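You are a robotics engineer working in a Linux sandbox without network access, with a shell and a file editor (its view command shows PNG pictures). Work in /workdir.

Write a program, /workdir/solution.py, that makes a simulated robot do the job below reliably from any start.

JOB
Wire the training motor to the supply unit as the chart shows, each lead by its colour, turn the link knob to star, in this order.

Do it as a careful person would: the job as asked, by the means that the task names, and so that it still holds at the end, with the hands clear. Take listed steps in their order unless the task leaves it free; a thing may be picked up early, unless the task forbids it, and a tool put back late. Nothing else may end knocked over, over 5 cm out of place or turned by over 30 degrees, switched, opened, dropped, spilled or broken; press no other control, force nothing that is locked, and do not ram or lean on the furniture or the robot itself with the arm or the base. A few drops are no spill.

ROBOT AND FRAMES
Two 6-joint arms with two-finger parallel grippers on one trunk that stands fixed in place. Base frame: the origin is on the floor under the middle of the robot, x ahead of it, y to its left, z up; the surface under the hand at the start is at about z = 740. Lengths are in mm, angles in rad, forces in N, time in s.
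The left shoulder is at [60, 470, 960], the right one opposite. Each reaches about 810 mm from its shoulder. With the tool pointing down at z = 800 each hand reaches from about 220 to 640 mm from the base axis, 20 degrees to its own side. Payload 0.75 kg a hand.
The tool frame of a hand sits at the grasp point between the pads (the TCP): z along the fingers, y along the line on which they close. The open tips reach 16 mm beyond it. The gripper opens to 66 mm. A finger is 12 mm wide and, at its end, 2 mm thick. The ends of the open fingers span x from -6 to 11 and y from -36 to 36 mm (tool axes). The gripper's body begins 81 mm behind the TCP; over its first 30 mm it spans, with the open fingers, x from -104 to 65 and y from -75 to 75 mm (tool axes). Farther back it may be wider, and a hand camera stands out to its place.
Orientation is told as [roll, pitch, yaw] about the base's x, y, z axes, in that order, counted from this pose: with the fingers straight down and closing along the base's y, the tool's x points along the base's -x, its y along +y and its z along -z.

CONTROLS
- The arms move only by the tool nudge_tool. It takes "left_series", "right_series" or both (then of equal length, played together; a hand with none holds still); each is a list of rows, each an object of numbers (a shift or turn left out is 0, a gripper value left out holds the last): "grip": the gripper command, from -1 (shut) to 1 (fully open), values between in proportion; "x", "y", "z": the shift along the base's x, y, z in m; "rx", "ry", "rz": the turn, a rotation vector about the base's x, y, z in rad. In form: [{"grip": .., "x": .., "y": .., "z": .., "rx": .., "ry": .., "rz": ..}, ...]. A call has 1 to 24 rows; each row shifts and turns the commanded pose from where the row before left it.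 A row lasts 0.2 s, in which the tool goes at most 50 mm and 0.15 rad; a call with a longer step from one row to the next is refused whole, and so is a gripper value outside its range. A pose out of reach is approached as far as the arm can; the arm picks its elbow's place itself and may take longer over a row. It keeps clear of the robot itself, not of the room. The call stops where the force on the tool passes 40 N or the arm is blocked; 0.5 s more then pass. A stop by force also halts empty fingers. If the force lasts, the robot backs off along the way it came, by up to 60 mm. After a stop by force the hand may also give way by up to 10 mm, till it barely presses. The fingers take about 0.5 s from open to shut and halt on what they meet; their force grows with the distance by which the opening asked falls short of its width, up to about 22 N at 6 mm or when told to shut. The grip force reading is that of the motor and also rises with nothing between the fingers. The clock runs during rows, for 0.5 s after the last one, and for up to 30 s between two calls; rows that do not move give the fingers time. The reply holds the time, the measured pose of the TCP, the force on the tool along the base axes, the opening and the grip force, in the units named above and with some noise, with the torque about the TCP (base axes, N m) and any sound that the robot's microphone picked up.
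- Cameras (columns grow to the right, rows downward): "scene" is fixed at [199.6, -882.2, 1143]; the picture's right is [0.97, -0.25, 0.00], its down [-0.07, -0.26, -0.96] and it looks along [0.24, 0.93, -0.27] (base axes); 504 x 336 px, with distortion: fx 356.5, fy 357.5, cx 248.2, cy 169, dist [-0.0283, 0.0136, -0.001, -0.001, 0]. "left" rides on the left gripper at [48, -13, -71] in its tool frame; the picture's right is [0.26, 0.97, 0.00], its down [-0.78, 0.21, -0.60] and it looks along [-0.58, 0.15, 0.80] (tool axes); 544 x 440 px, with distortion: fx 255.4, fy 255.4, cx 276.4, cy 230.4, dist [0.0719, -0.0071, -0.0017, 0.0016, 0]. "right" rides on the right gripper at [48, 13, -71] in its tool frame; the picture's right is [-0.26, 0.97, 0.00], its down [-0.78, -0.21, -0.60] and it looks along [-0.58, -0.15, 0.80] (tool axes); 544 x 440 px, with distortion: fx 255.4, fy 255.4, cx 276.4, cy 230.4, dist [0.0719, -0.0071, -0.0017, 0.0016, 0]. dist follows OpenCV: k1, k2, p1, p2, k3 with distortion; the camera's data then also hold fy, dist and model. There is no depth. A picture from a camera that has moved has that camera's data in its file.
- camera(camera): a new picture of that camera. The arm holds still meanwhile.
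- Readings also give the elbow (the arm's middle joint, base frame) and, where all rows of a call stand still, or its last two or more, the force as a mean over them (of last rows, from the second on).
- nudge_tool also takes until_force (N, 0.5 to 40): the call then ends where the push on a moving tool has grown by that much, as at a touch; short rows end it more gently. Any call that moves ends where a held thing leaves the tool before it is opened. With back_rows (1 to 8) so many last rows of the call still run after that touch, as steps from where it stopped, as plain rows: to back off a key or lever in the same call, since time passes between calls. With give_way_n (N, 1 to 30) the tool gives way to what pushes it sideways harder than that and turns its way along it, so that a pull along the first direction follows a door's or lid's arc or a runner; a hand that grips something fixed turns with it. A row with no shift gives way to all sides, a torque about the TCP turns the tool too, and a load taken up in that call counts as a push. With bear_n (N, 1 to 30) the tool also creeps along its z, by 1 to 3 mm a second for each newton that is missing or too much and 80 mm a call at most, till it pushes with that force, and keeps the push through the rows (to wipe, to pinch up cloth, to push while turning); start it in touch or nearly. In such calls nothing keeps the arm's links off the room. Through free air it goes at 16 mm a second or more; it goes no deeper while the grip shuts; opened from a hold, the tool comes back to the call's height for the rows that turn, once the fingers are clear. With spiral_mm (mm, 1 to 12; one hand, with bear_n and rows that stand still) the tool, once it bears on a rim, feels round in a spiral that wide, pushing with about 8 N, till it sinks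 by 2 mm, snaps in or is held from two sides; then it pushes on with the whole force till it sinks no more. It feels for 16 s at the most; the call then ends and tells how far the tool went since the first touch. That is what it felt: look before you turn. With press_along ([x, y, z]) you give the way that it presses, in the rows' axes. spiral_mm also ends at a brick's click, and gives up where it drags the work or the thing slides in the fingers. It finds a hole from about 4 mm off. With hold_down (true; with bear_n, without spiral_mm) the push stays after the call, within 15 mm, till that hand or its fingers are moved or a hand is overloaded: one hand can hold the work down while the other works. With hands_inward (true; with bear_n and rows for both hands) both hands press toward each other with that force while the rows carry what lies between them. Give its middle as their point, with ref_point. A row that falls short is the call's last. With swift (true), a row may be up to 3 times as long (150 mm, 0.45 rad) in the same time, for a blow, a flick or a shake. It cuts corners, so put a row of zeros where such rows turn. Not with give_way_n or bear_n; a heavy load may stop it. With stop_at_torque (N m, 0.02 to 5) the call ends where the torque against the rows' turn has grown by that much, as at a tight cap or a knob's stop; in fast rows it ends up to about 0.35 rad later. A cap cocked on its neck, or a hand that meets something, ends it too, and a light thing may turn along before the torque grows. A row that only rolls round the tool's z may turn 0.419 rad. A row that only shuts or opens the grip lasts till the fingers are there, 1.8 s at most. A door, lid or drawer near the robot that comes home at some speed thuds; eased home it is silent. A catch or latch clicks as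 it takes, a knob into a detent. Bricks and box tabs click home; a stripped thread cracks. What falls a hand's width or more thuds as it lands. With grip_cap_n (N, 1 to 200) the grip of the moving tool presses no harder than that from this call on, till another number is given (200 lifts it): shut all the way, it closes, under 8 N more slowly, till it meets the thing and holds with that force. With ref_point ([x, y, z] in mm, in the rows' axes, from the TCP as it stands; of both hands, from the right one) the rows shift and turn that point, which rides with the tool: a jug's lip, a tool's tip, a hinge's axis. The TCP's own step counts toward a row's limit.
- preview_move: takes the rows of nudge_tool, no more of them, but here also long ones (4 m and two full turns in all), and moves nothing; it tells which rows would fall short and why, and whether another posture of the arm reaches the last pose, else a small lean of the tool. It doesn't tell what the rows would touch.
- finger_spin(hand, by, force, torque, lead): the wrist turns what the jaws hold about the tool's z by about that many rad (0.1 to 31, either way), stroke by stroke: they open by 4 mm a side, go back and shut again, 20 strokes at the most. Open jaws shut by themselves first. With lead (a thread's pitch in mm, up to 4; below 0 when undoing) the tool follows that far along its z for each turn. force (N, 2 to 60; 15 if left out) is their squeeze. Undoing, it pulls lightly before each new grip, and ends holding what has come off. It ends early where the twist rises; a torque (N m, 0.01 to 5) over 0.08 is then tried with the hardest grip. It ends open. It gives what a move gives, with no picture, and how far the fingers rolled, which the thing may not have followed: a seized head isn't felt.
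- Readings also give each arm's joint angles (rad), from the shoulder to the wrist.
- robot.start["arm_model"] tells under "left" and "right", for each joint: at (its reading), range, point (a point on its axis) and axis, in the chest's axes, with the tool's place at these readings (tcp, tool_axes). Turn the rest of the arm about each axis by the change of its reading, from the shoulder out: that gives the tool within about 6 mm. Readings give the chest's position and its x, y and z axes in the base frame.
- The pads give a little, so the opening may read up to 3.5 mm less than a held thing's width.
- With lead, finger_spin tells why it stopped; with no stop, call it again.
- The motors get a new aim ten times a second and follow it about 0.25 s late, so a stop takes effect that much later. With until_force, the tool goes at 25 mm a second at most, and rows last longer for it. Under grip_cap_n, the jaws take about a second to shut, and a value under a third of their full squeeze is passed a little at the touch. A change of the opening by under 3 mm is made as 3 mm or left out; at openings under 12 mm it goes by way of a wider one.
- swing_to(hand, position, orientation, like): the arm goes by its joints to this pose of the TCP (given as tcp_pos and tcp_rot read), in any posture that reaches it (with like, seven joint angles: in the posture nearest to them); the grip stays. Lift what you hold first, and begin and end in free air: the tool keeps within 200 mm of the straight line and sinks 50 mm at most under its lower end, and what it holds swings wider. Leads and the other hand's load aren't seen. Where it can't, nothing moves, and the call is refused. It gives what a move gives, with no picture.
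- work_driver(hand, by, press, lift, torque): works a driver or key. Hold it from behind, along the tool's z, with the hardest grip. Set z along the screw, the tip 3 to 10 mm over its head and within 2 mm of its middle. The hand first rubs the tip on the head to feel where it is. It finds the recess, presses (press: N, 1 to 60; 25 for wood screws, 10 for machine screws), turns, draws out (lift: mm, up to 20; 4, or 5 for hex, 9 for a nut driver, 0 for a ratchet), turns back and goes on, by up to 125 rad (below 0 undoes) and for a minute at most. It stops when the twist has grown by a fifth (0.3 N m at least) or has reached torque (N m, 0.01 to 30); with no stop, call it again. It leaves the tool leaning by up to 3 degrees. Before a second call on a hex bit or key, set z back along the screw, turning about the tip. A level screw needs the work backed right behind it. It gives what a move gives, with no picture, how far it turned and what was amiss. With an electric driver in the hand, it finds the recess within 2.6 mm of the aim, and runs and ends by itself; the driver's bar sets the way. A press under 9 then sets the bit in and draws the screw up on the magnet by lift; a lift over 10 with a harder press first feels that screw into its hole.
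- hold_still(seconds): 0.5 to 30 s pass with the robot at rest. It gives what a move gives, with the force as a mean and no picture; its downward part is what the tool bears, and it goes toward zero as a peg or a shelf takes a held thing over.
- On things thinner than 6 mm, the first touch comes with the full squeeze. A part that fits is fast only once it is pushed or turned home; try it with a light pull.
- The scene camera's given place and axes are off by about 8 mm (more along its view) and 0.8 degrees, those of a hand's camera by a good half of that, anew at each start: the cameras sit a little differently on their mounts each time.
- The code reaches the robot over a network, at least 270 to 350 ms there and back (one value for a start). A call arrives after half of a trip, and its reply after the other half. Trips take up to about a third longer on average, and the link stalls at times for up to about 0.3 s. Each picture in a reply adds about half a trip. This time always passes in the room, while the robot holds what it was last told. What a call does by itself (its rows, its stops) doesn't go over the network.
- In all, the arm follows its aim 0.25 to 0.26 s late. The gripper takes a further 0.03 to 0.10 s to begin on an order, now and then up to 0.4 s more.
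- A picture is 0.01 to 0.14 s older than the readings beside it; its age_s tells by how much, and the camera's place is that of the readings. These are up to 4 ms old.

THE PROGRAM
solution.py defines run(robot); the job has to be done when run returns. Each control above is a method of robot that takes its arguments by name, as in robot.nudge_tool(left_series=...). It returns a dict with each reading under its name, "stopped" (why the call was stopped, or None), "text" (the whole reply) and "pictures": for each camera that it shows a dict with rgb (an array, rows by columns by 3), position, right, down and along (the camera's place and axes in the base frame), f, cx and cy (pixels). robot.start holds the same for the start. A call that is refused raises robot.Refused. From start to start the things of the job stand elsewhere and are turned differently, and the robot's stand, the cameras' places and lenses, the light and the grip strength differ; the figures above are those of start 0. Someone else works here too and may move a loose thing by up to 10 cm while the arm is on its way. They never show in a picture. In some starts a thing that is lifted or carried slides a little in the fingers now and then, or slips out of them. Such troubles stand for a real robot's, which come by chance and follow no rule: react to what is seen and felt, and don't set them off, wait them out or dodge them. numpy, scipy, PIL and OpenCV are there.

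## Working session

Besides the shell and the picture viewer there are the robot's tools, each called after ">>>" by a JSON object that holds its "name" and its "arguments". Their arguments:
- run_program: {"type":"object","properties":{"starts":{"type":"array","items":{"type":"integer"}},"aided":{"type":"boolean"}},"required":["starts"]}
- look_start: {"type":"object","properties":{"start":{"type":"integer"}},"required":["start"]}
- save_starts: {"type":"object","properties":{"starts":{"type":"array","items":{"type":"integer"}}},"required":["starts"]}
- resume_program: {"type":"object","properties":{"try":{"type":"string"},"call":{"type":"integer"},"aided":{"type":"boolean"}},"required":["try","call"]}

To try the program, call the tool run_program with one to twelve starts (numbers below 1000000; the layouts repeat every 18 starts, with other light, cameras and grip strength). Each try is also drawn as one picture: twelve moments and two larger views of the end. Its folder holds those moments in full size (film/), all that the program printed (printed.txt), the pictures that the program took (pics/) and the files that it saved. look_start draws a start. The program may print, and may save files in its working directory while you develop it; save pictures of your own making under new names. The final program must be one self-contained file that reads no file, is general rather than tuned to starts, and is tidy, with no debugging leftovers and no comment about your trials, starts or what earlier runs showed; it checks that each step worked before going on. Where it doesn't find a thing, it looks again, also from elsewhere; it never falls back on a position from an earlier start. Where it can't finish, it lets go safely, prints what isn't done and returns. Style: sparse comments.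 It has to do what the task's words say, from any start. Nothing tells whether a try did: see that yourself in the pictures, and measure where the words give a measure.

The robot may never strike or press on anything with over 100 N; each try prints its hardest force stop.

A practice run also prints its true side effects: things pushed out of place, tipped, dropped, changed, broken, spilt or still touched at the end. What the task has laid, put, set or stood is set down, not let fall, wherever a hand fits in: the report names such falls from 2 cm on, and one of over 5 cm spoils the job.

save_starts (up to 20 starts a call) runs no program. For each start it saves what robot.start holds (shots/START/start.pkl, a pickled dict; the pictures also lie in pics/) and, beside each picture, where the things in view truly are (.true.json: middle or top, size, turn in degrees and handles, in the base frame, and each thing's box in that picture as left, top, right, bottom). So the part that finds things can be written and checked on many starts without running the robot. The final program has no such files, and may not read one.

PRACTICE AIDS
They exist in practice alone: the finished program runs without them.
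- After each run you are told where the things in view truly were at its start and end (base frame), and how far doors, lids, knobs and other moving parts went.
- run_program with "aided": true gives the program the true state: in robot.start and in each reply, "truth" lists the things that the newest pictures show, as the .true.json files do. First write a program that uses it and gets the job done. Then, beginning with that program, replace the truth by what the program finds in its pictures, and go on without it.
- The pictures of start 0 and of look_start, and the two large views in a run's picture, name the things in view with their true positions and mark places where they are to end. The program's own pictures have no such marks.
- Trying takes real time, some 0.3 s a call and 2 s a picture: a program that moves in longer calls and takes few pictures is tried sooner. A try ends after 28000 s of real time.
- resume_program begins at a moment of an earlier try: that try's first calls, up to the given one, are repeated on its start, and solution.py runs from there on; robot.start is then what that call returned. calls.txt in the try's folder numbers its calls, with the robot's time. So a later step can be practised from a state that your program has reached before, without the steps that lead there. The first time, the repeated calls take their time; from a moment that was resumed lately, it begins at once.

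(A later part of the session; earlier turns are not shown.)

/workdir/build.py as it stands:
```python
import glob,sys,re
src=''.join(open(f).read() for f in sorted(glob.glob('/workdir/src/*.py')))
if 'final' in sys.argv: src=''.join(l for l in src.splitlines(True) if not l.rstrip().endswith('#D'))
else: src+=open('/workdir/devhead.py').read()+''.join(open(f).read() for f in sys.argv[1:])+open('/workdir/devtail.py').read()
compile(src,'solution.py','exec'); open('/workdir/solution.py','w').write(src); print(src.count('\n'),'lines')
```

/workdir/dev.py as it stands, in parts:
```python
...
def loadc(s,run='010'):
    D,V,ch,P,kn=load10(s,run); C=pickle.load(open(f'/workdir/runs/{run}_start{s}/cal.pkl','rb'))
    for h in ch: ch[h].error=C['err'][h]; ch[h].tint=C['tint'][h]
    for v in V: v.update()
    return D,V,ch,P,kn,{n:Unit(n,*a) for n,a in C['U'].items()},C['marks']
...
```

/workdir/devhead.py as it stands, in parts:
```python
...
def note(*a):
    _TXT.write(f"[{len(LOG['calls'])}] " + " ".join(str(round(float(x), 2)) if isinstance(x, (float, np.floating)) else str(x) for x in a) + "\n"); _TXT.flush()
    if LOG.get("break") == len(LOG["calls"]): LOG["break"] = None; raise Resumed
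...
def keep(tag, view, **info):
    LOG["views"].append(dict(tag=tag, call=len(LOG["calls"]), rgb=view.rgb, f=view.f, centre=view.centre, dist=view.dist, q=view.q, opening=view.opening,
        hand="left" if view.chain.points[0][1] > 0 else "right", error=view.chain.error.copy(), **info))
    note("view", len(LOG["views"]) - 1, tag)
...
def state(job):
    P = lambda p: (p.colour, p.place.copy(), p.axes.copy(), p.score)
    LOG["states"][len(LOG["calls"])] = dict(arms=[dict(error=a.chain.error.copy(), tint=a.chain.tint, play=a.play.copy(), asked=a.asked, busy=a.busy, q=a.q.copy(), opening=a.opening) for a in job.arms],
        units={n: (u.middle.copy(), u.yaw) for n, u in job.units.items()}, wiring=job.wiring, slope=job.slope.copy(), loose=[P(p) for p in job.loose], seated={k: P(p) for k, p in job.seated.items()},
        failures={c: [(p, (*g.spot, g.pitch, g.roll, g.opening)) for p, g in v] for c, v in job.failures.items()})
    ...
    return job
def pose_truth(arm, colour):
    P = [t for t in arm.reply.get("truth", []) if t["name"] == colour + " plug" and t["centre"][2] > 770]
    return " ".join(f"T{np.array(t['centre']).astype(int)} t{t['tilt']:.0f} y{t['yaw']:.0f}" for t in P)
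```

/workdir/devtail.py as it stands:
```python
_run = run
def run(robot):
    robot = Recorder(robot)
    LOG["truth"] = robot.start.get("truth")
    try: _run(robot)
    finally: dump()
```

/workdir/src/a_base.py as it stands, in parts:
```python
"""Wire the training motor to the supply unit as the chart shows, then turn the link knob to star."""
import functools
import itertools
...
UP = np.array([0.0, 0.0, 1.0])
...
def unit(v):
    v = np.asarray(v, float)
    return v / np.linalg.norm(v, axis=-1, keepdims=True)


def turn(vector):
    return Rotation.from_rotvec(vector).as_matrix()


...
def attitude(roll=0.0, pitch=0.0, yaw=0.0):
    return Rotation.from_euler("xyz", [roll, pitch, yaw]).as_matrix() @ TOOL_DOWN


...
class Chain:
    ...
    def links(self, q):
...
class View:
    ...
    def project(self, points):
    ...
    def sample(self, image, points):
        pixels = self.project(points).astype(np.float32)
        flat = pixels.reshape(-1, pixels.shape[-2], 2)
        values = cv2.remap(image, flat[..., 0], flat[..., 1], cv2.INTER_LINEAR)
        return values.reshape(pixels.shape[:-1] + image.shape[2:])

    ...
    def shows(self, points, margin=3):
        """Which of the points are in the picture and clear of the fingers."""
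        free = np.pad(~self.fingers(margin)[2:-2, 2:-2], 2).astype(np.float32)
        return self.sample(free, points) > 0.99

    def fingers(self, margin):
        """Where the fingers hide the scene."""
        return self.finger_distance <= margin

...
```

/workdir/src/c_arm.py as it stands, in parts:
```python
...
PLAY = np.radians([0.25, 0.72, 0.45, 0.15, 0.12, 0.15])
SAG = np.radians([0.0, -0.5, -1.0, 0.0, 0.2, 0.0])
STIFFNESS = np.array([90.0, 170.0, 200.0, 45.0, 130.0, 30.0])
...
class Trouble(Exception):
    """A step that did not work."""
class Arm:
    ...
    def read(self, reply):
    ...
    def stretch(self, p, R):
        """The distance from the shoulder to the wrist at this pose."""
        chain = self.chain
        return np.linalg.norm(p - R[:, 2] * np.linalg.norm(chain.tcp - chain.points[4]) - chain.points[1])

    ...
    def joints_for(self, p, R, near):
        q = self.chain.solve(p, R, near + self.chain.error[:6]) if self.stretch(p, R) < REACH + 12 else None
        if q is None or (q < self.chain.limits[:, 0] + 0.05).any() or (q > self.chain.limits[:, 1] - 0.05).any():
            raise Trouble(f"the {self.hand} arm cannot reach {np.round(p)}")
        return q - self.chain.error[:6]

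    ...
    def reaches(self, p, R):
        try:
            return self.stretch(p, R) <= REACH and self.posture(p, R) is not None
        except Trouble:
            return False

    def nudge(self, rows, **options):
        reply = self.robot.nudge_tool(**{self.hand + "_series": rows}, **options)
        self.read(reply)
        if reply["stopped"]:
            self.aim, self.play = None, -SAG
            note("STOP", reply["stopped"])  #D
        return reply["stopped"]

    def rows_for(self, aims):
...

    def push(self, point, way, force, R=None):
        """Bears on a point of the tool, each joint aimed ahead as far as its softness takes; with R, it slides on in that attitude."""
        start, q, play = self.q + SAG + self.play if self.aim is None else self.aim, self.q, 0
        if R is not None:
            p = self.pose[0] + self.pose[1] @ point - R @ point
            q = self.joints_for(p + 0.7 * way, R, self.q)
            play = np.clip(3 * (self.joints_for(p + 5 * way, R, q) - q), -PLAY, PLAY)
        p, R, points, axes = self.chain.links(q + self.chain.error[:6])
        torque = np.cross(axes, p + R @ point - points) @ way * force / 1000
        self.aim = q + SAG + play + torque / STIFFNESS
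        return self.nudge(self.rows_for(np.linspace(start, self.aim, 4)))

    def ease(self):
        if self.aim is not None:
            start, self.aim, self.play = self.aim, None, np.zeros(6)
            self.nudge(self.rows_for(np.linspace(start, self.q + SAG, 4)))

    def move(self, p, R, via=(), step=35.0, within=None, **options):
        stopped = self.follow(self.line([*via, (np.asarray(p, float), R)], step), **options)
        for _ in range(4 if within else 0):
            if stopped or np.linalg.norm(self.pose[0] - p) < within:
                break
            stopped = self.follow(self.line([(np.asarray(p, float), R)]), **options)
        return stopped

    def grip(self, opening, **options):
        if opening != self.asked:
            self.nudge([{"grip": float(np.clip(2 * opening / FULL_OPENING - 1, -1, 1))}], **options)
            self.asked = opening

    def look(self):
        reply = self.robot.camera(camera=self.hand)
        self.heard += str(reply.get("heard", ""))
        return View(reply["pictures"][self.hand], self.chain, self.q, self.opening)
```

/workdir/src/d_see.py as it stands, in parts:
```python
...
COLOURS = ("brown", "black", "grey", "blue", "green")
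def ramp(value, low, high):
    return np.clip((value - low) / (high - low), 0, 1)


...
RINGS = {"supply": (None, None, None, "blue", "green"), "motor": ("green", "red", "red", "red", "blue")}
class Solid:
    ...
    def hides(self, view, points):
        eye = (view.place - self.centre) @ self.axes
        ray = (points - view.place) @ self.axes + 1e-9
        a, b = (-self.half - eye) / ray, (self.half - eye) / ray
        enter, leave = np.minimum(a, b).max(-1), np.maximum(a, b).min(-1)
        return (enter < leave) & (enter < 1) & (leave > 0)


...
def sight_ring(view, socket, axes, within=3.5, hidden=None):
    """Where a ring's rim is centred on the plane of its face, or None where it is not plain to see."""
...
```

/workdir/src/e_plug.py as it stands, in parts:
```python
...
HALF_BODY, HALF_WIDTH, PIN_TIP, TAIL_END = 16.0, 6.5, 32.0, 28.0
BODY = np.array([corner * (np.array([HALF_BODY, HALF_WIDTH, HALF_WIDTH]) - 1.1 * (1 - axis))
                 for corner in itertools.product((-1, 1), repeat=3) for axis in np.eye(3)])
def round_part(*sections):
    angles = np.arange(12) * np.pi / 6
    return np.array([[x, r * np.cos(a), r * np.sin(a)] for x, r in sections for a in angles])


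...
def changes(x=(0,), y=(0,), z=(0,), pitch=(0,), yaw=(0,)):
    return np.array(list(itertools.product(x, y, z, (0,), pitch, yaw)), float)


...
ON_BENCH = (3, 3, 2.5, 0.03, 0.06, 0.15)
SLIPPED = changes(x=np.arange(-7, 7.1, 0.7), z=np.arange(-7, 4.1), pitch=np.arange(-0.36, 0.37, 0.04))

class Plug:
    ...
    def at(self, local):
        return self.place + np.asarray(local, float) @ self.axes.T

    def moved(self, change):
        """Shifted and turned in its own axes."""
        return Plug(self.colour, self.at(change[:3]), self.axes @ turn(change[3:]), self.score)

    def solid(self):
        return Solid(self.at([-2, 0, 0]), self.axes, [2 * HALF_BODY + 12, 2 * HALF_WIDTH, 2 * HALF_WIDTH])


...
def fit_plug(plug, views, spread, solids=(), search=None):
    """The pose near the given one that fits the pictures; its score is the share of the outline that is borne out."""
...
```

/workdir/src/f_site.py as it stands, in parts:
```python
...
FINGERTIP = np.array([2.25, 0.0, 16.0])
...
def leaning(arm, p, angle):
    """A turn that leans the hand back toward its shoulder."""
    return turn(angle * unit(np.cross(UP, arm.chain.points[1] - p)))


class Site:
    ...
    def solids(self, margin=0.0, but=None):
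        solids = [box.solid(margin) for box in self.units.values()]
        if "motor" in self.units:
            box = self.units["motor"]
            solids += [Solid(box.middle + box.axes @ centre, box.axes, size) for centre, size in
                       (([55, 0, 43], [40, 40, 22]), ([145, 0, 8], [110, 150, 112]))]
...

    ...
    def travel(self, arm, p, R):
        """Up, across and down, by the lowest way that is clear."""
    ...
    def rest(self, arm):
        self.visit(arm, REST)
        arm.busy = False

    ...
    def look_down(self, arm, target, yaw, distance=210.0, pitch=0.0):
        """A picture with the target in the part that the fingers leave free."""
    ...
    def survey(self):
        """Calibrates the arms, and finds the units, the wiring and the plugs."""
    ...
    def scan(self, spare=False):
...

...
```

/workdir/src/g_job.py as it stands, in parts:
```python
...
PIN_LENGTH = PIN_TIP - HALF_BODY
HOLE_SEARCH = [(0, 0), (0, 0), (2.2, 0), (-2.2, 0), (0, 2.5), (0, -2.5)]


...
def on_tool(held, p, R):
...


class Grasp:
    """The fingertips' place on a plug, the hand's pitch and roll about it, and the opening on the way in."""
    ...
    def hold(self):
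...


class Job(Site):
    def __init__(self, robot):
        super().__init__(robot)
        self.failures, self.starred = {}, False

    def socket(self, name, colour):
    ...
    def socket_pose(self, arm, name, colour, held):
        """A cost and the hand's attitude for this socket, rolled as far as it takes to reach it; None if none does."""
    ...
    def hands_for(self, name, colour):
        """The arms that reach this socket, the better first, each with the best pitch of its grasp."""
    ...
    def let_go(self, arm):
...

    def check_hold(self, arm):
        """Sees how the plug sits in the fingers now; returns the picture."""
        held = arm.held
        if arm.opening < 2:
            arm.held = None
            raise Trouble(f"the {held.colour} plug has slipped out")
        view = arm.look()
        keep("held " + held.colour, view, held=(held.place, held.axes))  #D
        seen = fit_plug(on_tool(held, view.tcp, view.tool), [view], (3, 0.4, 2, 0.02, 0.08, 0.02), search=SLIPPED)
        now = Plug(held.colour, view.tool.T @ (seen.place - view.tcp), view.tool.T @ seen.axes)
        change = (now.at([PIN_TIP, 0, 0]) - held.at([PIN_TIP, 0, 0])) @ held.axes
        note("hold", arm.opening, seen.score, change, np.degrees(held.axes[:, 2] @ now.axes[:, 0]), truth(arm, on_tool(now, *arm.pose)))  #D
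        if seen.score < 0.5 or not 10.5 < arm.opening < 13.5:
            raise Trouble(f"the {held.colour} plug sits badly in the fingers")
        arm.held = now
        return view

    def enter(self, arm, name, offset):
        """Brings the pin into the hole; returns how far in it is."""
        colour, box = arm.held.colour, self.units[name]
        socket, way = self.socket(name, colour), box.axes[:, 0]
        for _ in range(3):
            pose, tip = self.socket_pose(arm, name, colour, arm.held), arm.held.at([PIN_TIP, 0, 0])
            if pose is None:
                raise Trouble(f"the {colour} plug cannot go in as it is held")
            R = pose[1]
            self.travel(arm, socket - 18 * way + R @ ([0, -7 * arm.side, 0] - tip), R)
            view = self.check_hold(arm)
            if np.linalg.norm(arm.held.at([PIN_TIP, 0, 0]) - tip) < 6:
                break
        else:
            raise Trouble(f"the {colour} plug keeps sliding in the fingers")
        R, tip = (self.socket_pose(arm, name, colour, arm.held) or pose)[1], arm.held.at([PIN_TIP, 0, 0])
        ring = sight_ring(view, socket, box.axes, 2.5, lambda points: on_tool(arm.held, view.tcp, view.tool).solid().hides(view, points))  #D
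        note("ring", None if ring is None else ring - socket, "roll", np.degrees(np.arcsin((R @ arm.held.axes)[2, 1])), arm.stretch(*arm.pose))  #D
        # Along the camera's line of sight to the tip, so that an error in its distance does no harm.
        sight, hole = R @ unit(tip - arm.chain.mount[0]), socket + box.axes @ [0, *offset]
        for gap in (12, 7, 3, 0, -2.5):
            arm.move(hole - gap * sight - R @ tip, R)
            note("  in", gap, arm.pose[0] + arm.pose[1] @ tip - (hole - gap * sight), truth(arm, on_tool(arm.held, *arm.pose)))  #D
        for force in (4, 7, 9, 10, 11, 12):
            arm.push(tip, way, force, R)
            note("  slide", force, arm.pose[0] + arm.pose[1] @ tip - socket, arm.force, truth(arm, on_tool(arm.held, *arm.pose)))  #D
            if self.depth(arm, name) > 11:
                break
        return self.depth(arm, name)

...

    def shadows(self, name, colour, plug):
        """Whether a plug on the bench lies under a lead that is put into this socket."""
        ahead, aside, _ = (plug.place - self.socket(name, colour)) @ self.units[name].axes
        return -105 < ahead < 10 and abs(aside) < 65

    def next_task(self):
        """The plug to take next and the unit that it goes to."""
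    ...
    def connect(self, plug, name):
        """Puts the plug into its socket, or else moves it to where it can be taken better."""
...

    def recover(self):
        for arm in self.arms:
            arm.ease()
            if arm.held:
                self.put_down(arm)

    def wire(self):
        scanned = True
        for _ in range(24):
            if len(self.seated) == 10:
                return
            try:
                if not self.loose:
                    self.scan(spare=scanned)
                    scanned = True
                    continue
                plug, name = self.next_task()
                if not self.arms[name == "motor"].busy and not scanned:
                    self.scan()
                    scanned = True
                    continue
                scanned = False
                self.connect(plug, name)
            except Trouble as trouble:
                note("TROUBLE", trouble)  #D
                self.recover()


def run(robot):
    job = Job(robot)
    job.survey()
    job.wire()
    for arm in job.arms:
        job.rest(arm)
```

View /workdir/v/a.png

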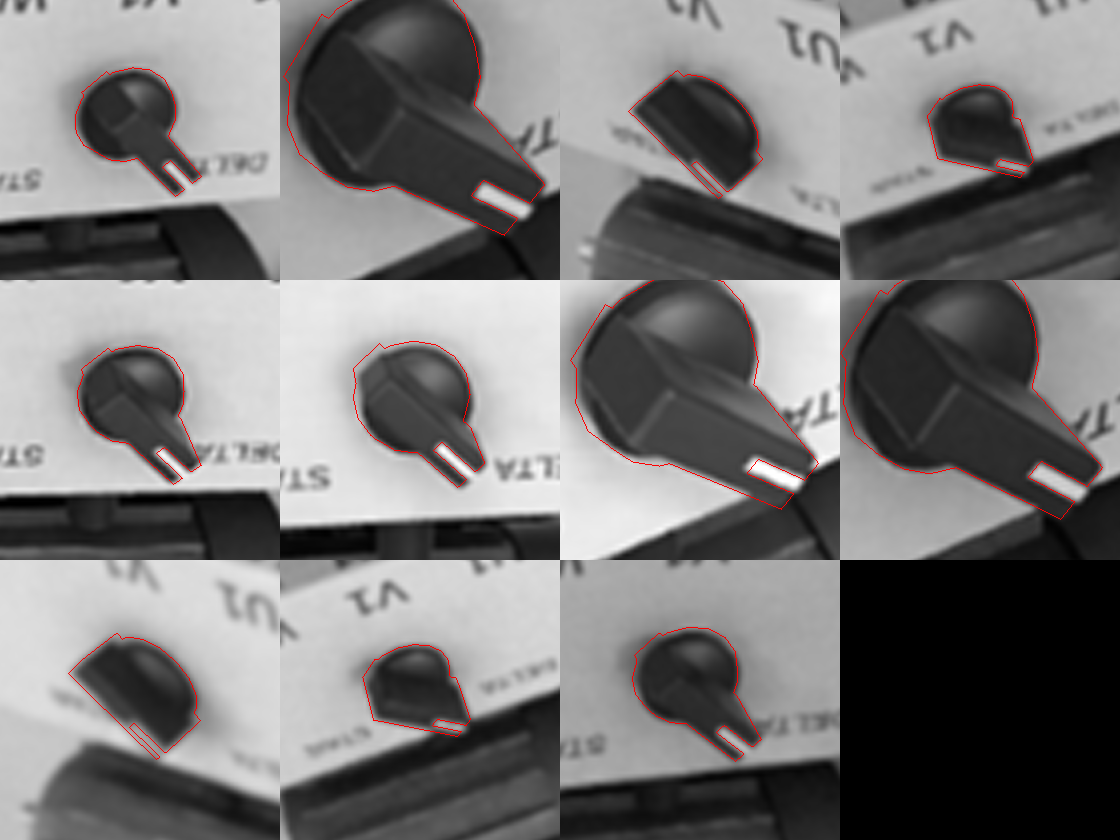

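```bash
cd /workdir && python - <<'EOF'
s=open('src/c_arm.py').read()
a=s.index('    def push('); b=s.index('    def ease(')
s=s[:a]+'''    def push(self, point, way, force, R):
        """Bears on with a point of the tool in the attitude R, each joint aimed ahead as far as its softness takes."""
        start = self.q + SAG + self.play if self.aim is None else self.aim
        p = self.pose[0] + self.pose[1] @ point - R @ point
        q = self.joints_for(p + 0.7 * way, R, self.q)
        play = np.clip(3 * (self.joints_for(p + 5 * way, R, q) - q), -PLAY, PLAY)
        p, R, points, axes = self.chain.links(q + self.chain.error[:6])
        torque = np.cross(axes, p + R @ point - points) @ way * force / 1000
        self.aim = q + SAG + play + torque / STIFFNESS
        return self.nudge(self.rows_for(np.linspace(start, self.aim, 4)))

'''+s[b:]
open('src/c_arm.py','w').write(s)

s=open('src/g_job.py').read()
s=s.replace('''HOLE_SEARCH = [(0, 0), (0, 0), (2.2, 0), (-2.2, 0), (0, 2.5), (0, -2.5)]
''','''HOLE_SEARCH = [(0, 0), (0, 0), (0, 2.5), (0, -2.5), (2.2, 0), (-2.2, 0)]
# Force, and the pitch and yaw in degrees by which a plug that sticks is rocked.
PUSHES = [(5, 0, 0), (9, 0, 0), (12, 0, 0), (15, 0, 0), (18, 0, 0), (20, 0, 0), (22, 0, 0), (22, -2, 0), (22, 2, 0),
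          (24, 0, 1.5), (24, 0, -1.5), (27, 0, 0), (32, 0, 0)]
''')
s=s.replace('''        self.failures, self.starred = {}, False
''','''        self.failures, self.standing_out = {}, {}
''')
s=s.replace('''        now = Plug(held.colour, view.tool.T @ (seen.place - view.tcp), view.tool.T @ seen.axes)
''','''        now = Plug(held.colour, view.tool.T @ (seen.place - view.tcp), view.tool.T @ seen.axes)
        # One picture tells the pitch poorly: a small change counts by half.
        change = np.clip(np.arcsin(held.axes[:, 2] @ now.axes[:, 0]) / 2, -0.04, 0.04)
        now = now.moved([0, 0, PIN_TIP * change, 0, change, 0])
''')
a=s.index('    def enter('); b=s.index('    def shadows(')
s=s[:a]+'''    def aim_pin(self, arm, name, attempt):
        """Brings the pin to the mouth of its hole; returns the hand's attitude."""
        colour, box = arm.held.colour, self.units[name]
        socket, way = self.socket(name, colour), box.axes[:, 0]
        for _ in range(3):
            pose, tip = self.socket_pose(arm, name, colour, arm.held), arm.held.at([PIN_TIP, 0, 0])
            if pose is None:
                raise Trouble(f"the {colour} plug cannot go in as it is held")
            R = pose[1]
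            self.travel(arm, socket - 18 * way + R @ ([0, -7 * arm.side, 0] - tip), R)
            view = self.check_hold(arm)
            if np.linalg.norm(arm.held.at([PIN_TIP, 0, 0]) - tip) < 6:
                break
        else:
            raise Trouble(f"the {colour} plug keeps sliding in the fingers")
        R, tip = (self.socket_pose(arm, name, colour, arm.held) or pose)[1], arm.held.at([PIN_TIP, 0, 0])
        body = on_tool(arm.held, view.tcp, view.tool).solid()
        ring = sight_ring(view, socket, box.axes, hidden=lambda points: body.hides(view, points))
        note("ring", None if ring is None else ring - socket, "roll", np.degrees(np.arcsin((R @ arm.held.axes)[2, 1])), arm.stretch(*arm.pose))  #D
        hole = (socket if ring is None or not attempt else ring) + box.axes @ [0, *HOLE_SEARCH[attempt]]
        # Along the camera's line of sight to the tip, so that an error in its distance does no harm.
        sight = R @ unit(tip - arm.chain.mount[0])
        for gap in (12, 6, 2, -1.5):
            arm.move(hole - gap * sight - R @ tip, R)
            note("  in", gap, arm.pose[0] + arm.pose[1] @ tip - (hole - gap * sight), pose_truth(arm, colour, socket))  #D
        return R

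    def depth(self, arm, name):
        plug = on_tool(arm.held, *arm.pose)
        return (plug.at([PIN_TIP, 0, 0]) - self.socket(name, plug.colour)) @ self.units[name].axes[:, 0]

    def push_home(self, arm, name, R):
        """Pushes harder and harder till the plug snaps in; returns whether the pin is in the hole at all."""
        tip, axes, arm.heard = arm.held.at([PIN_TIP, 0, 0]), self.units[name].axes, ""
        for force, pitch, yaw in PUSHES:
            arm.push(tip, axes[:, 0], force, turn(axes @ np.radians([0, pitch, yaw])) @ R)
            note("  push", force, pitch, yaw, arm.pose[0] + arm.pose[1] @ tip - self.socket(name, arm.held.colour), arm.force, arm.heard, pose_truth(arm, arm.held.colour, self.socket(name, arm.held.colour)))  #D
            if "snap" in arm.heard or arm.opening < 2 or force >= 12 and self.depth(arm, name) < 4:
                break
        arm.ease()
        return "snap" in arm.heard or self.depth(arm, name) > 4

    def insert(self, arm, name):
        colour, way = arm.held.colour, self.units[name].axes[:, 0]
        for attempt in range(len(HOLE_SEARCH)):
            R = self.aim_pin(arm, name, attempt)
            if self.push_home(arm, name, R):
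                break
            note("MISSED")  #D
            keep("missed " + colour, arm.look(), held=(arm.held.place, arm.held.axes))  #D
            arm.move(arm.pose[0] - 14 * way, R, step=8)
        else:
            raise Trouble(f"the {colour} plug does not go into the {name}'s socket")
        self.leave_plug(arm, name)

    def leave_plug(self, arm, name):
        """Lets go of a plug in its socket and sees how it sits there."""
        colour, way = arm.held.colour, self.units[name].axes[:, 0]
        left = unit(np.cross(np.cross(way, arm.pose[1] @ arm.held.axes[:, 1]), way))
        self.seated[name, colour] = Plug(colour, self.socket(name, colour) - HALF_BODY * way, np.column_stack([way, left, np.cross(way, left)]))
        snapped = "snap" in arm.heard
        self.let_go(arm)
        self.standing_out.pop((name, colour), None)
        note("SEATED" if snapped else "NOSNAP", name, colour, pose_truth(arm, colour, self.socket(name, colour)))  #D
        if snapped:
            self.failures.pop(colour, None)
        else:
            self.inspect(arm, name, [colour])
            if (name, colour) in self.seated:
                self.standing_out.setdefault((name, colour), 0.0)

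    def inspect(self, arm, name, colours):
        """Looks down on plugs in their sockets, and notes those that stand out of them or are gone."""
        box, views = self.units[name], []
        for colour in colours:
            home, seen = self.seated[name, colour], None
            for twist in (None, 0, 0.5 * arm.side, -0.5 * arm.side):
                if twist is not None:
                    views.append(self.look_down(arm, home.place, box.yaw + twist, 165))
                    keep("seat " + colour, views[-1], seated={k: (p.place, p.axes) for k, p in self.seated.items()})  #D
                near = [v for v in views if v.shows(home.at(BODY)).all() and abs((v.place - home.place) @ box.axes[:, 1]) < 110]
                if near:
                    seen = fit_plug(home, near[-2:], (8, 1, 1, 0.1, 0.03, 0.03), self.solids(but=home), STANDING_OUT)
                    gap = (home.place - seen.place) @ box.axes[:, 0]
                    note("inspect", name, colour, twist, seen.score, (seen.place - home.place) @ box.axes, pose_truth(arm, colour, home.place))  #D
                    if seen.score > 0.55 and (gap < 2 or twist is not None):
                        break
            if seen is None or seen.score <= 0.55:
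                del self.seated[name, colour]
                self.standing_out.pop((name, colour), None)
            elif gap >= 2:
                self.standing_out[name, colour] = gap

    def reseat(self, name, colour):
        """Grips a plug that stands out of its socket and pushes it in."""
        home, (arm, pitch) = self.seated[name, colour], self.hands_for(name, colour)[0]
        held, gap = Grasp(pitch=pitch).hold(), self.standing_out[name, colour]
        note("RESEAT", name, colour, gap)  #D
        del self.seated[name, colour]
        pose = self.socket_pose(arm, name, colour, held)
        self.seated[name, colour] = home
        R = pose[1]
        p = home.at([-gap, 0, 0]) - R @ held.place
        arm.grip(22)
        self.travel(arm, p - 24 * R[:, 2], R)
        for back in (12, 5, 0):
            arm.move(p - back * R[:, 2], R)
        arm.grip(0)
        arm.held = held
        if 10.5 < arm.opening < 16:
            self.push_home(arm, name, R)
        self.leave_plug(arm, name)

'''+s[b:]
a=s.index('    def recover(')
s=s[:a]+'''    def recover(self):
        """Leaves the hands empty and free."""
        for arm in self.arms:
            arm.ease()
            for release in (self.put_down, self.let_go):
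                if arm.held:
                    try:
                        release(arm)
                    except Trouble as trouble:
                        note("TROUBLE in recover", trouble)  #D
                        continue

    def wire(self):
        """Goes on till all ten plugs are seen to be home; returns whether they are."""
        scanned, repushes = True, collections.Counter()
        for _ in range(40):
            try:
                todo = [key for key, gap in self.standing_out.items() if repushes[key] < (4 if gap else 1)]
                if todo:
                    repushes[todo[0]] += 1
                    self.reseat(*todo[0])
                elif len(self.seated) == 10:
                    self.standing_out = {}
                    for name in sorted(RINGS, key=lambda name: not self.arms[name == "motor"].busy):
                        self.inspect(self.arms[name == "motor"], name, sorted(COLOURS, key=lambda c: abs(self.wiring[c][name] - 2.1)))
                    if len(self.seated) == 10 and all(repushes[key] >= 4 for key in self.standing_out):
                        return not self.standing_out
                elif not self.loose or not scanned and not self.arms[self.next_task()[1] == "motor"].busy:
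                    self.scan(spare=scanned)
                    scanned = True
                else:
                    scanned = False
                    self.connect(*self.next_task())
            except Trouble as trouble:
                note("TROUBLE", trouble)  #D
                self.recover()
        return False
'''
open('src/g_job.py','w').write(s)

s=open('src/a_base.py').read()
s=s.replace('import functools','import collections\nimport functools')
open('src/a_base.py','w').write(s)
s=open('src/e_plug.py').read()
s=s.replace('SLIPPED =','STANDING_OUT = changes(x=np.arange(-13, 3.1, 0.5), y=(-1.5, 0, 1.5))\nSLIPPED =')
open('src/e_plug.py','w').write(s)
s=open('devhead.py').read()
a=s.index('def pose_truth')
s=s[:a]+'''def pose_truth(arm, colour, near):
    P = [t for t in arm.reply.get("truth", []) if t["name"] == colour + " plug" and np.linalg.norm(t["centre"] - near) < 60]
    return " ".join(f"T{np.array(t['centre']).astype(int)} t{t['tilt']:.0f}" for t in P)
'''
open('devhead.py','w').write(s)
EOF
cat > src/h_knob.py <<'EOF'


# The link knob on top of the motor's unit: a bar on a dome, with a white stripe toward its tip.

KNOB, STAR = np.array([51.5, 0.0, 32.0]), -np.pi / 4
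KNOB_PARTS = [(round_part((0, 14.5), (6, 13.5), (11, 7))[:, ::-1], 1),
              (np.array(list(itertools.product((-16, 16.5), (-4.6, 4.6), (3, 22)))), 1),
              (np.array(list(itertools.product((6.5, 16), (-1.2, 1.2), (22,)))), -3)]


def find_knob(view, box):
    """The knob's pivot and the heading of its stripe; None where it is not plain to see."""
    pivot, grey = box.middle + box.axes @ KNOB, view.rgb.astype(np.float32).mean(2)
    panel = np.median(view.sample(grey, pivot + np.array(list(itertools.product((-25, -20, 0), (-30, 30), (0,)))) @ box.axes.T))
    corner = np.clip(np.round(view.project(pivot + 11 * UP)).astype(int) - 75, 0, None)
    dark = ((ramp(grey / panel, 0.8, 0.45) - 0.5) * ~view.fingers(2))[corner[1]:corner[1] + 150, corner[0]:corner[0] + 150]
    if min(dark.shape) < 100:
        return None
    dark = cv2.resize(dark.astype(np.float32), None, fx=2, fy=2)

    def painted(x):
        mask = np.zeros(dark.shape, np.float32)
        for part, value in KNOB_PARTS:
            pixels = 2 * (view.project(pivot + [x[0], x[1], 0] + part @ turn(x[2] / 12 * UP).T) - corner) + 0.5
            cv2.fillConvexPoly(mask, cv2.convexHull(np.round(8 * pixels).astype(np.int32)), value, shift=3)
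        return mask

    def best(options):
        return max(options, key=lambda x: np.sum(painted(x) * dark))

    x = best(np.array(list(itertools.product((-2, 0, 2), (-2, 0, 2), 12 * (box.yaw + np.radians(np.arange(-180, 180, 9)))))))
    for step in (1, 1, 1, 0.5, 0.5, 0.25, 0.25):
        x = best(x + step * np.array(list(itertools.product((0, -1, 1), repeat=3))))
    mask = painted(x)
    note("knob", x[:2], np.degrees(x[2] / 12), dark[mask > 0].mean(), dark[mask < 0].mean())  #D
    if dark[mask > 0].mean() < 0.2 or dark[mask < 0].mean() > 0.1:
        return None
    return pivot + [x[0], x[1], 0], x[2] / 12


def turn_knob(site):
    """Pinches the bar and turns it till its stripe is seen to point at star; returns whether it does."""
    box = site.units["motor"]
    top = box.middle + box.axes @ KNOB + 22 * UP
    arm, goal = min(site.arms, key=lambda arm: np.linalg.norm(arm.chain.points[1] - top)), box.yaw + STAR
    for attempt in range(7):
        view = site.look_down(arm, top, box.yaw + (0, 0.3, -0.3)[attempt % 3], 150)
        keep("knob", view)  #D
        found = find_knob(view, box)
        if found is None:
            continue
        pivot, heading = found
        note("  truth", [t["now"] for t in arm.reply.get("truth", []) if "now" in t])  #D
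        if abs(heading - goal) < np.radians(7):
            return True
        if attempt == 6:
            break
        for lean in np.radians(np.arange(0, 46, 2)):
            down, poses = leaning(arm, pivot, lean) @ -UP, []
            for angle in np.linspace(heading, goal + np.sign(goal - heading) * np.radians(3 + 2 * attempt), 7):
                across = unit(np.cross([np.cos(angle), np.sin(angle), 0], down))
                R = np.column_stack([np.cross(across, down), across, down])
                poses.append((pivot + 14.5 * UP - R @ FINGERTIP, R))
            if all(arm.reaches(p, R) for p, R in poses):
                break
        p, R = poses[0]
        arm.grip(22)
        site.travel(arm, p - 26 * down, R)
        for back in (12, 5, 0):
            arm.move(p - back * down, R)
        arm.grip(0)
        note("  pinch", np.degrees(lean), arm.pose[0] - p, arm.opening, arm.force)  #D
        if 6 < arm.opening < 14:
            arm.move(*poses[-1], via=poses[1:-1])
        note("  turned", arm.pose[0] - poses[-1][0], arm.opening, arm.force, arm.reply[arm.hand + "_moment"], arm.heard, [t["now"] for t in arm.reply.get("truth", []) if "now" in t])  #D
        site.let_go(arm)
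    return False


def run(robot):
    job, wired, starred = Job(robot), False, False
    try:
        job.survey()
        wired = job.wire()
        starred = wired and turn_knob(job)
    except (Trouble, robot.Refused) as trouble:
        print(f"Stopped: {trouble}")
    job.recover()
    for arm in job.arms:
        try:
            if arm.busy:
                job.rest(arm)
        except (Trouble, robot.Refused) as trouble:
            print(f"The {arm.hand} hand is not back at rest: {trouble}")
    for name, colour in itertools.product(RINGS, COLOURS):
        if (name, colour) not in job.seated or job.standing_out.get((name, colour)):
            print(f"Not done: the {colour} lead is not home in the {name}'s socket.")
    print("Done: the motor is wired and the knob is at star." if starred else "Not done: the knob is not at star.")
EOF
cat > exp_k.py <<'EOF'

def run(robot):
    job = Job(robot); job.survey(); state(job)
    print(turn_knob(job))
EOF
python build.py exp_k.py
cat > t33.py <<'EOF'
exec(open('dev.py').read())
for s in range(9):
    D,V,ch,P,kn,U,marks=loadc(s); box=U['motor']; c=box.middle+box.axes@[53,0,45]
    for v in [v for v in V if v.shows(c[None],25).all() and unit(v.place-c)[2]>.6 and np.linalg.norm(v.place-c)<300][:2]:
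        t=time.time(); print(s,end=' '); r=find_knob(v,box)
print(time.time()-t)
EOF
python t33.py
```

```text
1723 lines
0 knob [0.75 0.25] 44.83684742500839 0.4313029 -0.35721087
0 knob [1. 0.] 44.83684742500839 0.4630423 -0.3625437
1 knob [1.25 0.25] 44.81825434731059 0.42348716 -0.37489885
1 knob [ 0.5  -0.25] 43.624592274121376 0.4638389 -0.37912512
2 knob [ 1.   -0.25] 44.72548695001345 0.46906534 -0.38082278
3 knob [ 1.  -0.5] 44.91958670863176 0.43268988 -0.29404637
3 knob [ 0.5 -0.5] 43.725924635442546 0.46443653 -0.34770933
4 knob [1.25 0.5 ] 44.11533087878481 0.44122207 -0.3199282
4 knob [ 0.25 -0.25] 44.11533087878481 0.46271718 -0.33900797
5 knob [ 0.5 -0.5] 44.53021932438713 0.462701 -0.3400024
6 knob [0.75 0.25] 44.1448319099857 0.47600555 -0.33789426
7 knob [0.75 0.25] 43.774803114376795 0.47146493 -0.3952502
8 knob [1. 0.] 42.563954334945784 0.43513334 -0.3780345
8 knob [ 0.5  -0.25] 43.757616408135 0.4769278 -0.39837682
0.10276007652282715
```

```bash
cd /workdir && cat > exp_k.py <<'EOF'

def run(robot):
    job = Job(robot); job.survey()
    try: print(turn_knob(job))
    except Trouble as t: note("TROUBLE", t)
    for k in range(2):
        try: job.connect(*job.next_task())
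        except Trouble as t: note("TROUBLE", t); job.recover()
    for name in RINGS:
        job.inspect(job.arms[name == "motor"], name, [c for n, c in job.seated if n == name])
    if job.seated:
        key = list(job.seated)[0]; job.standing_out[key] = 0.0
        PUSHES[3:] = []
        job.reseat(*key)
EOF
python build.py exp_k.py
```

```text
1733 lines
```

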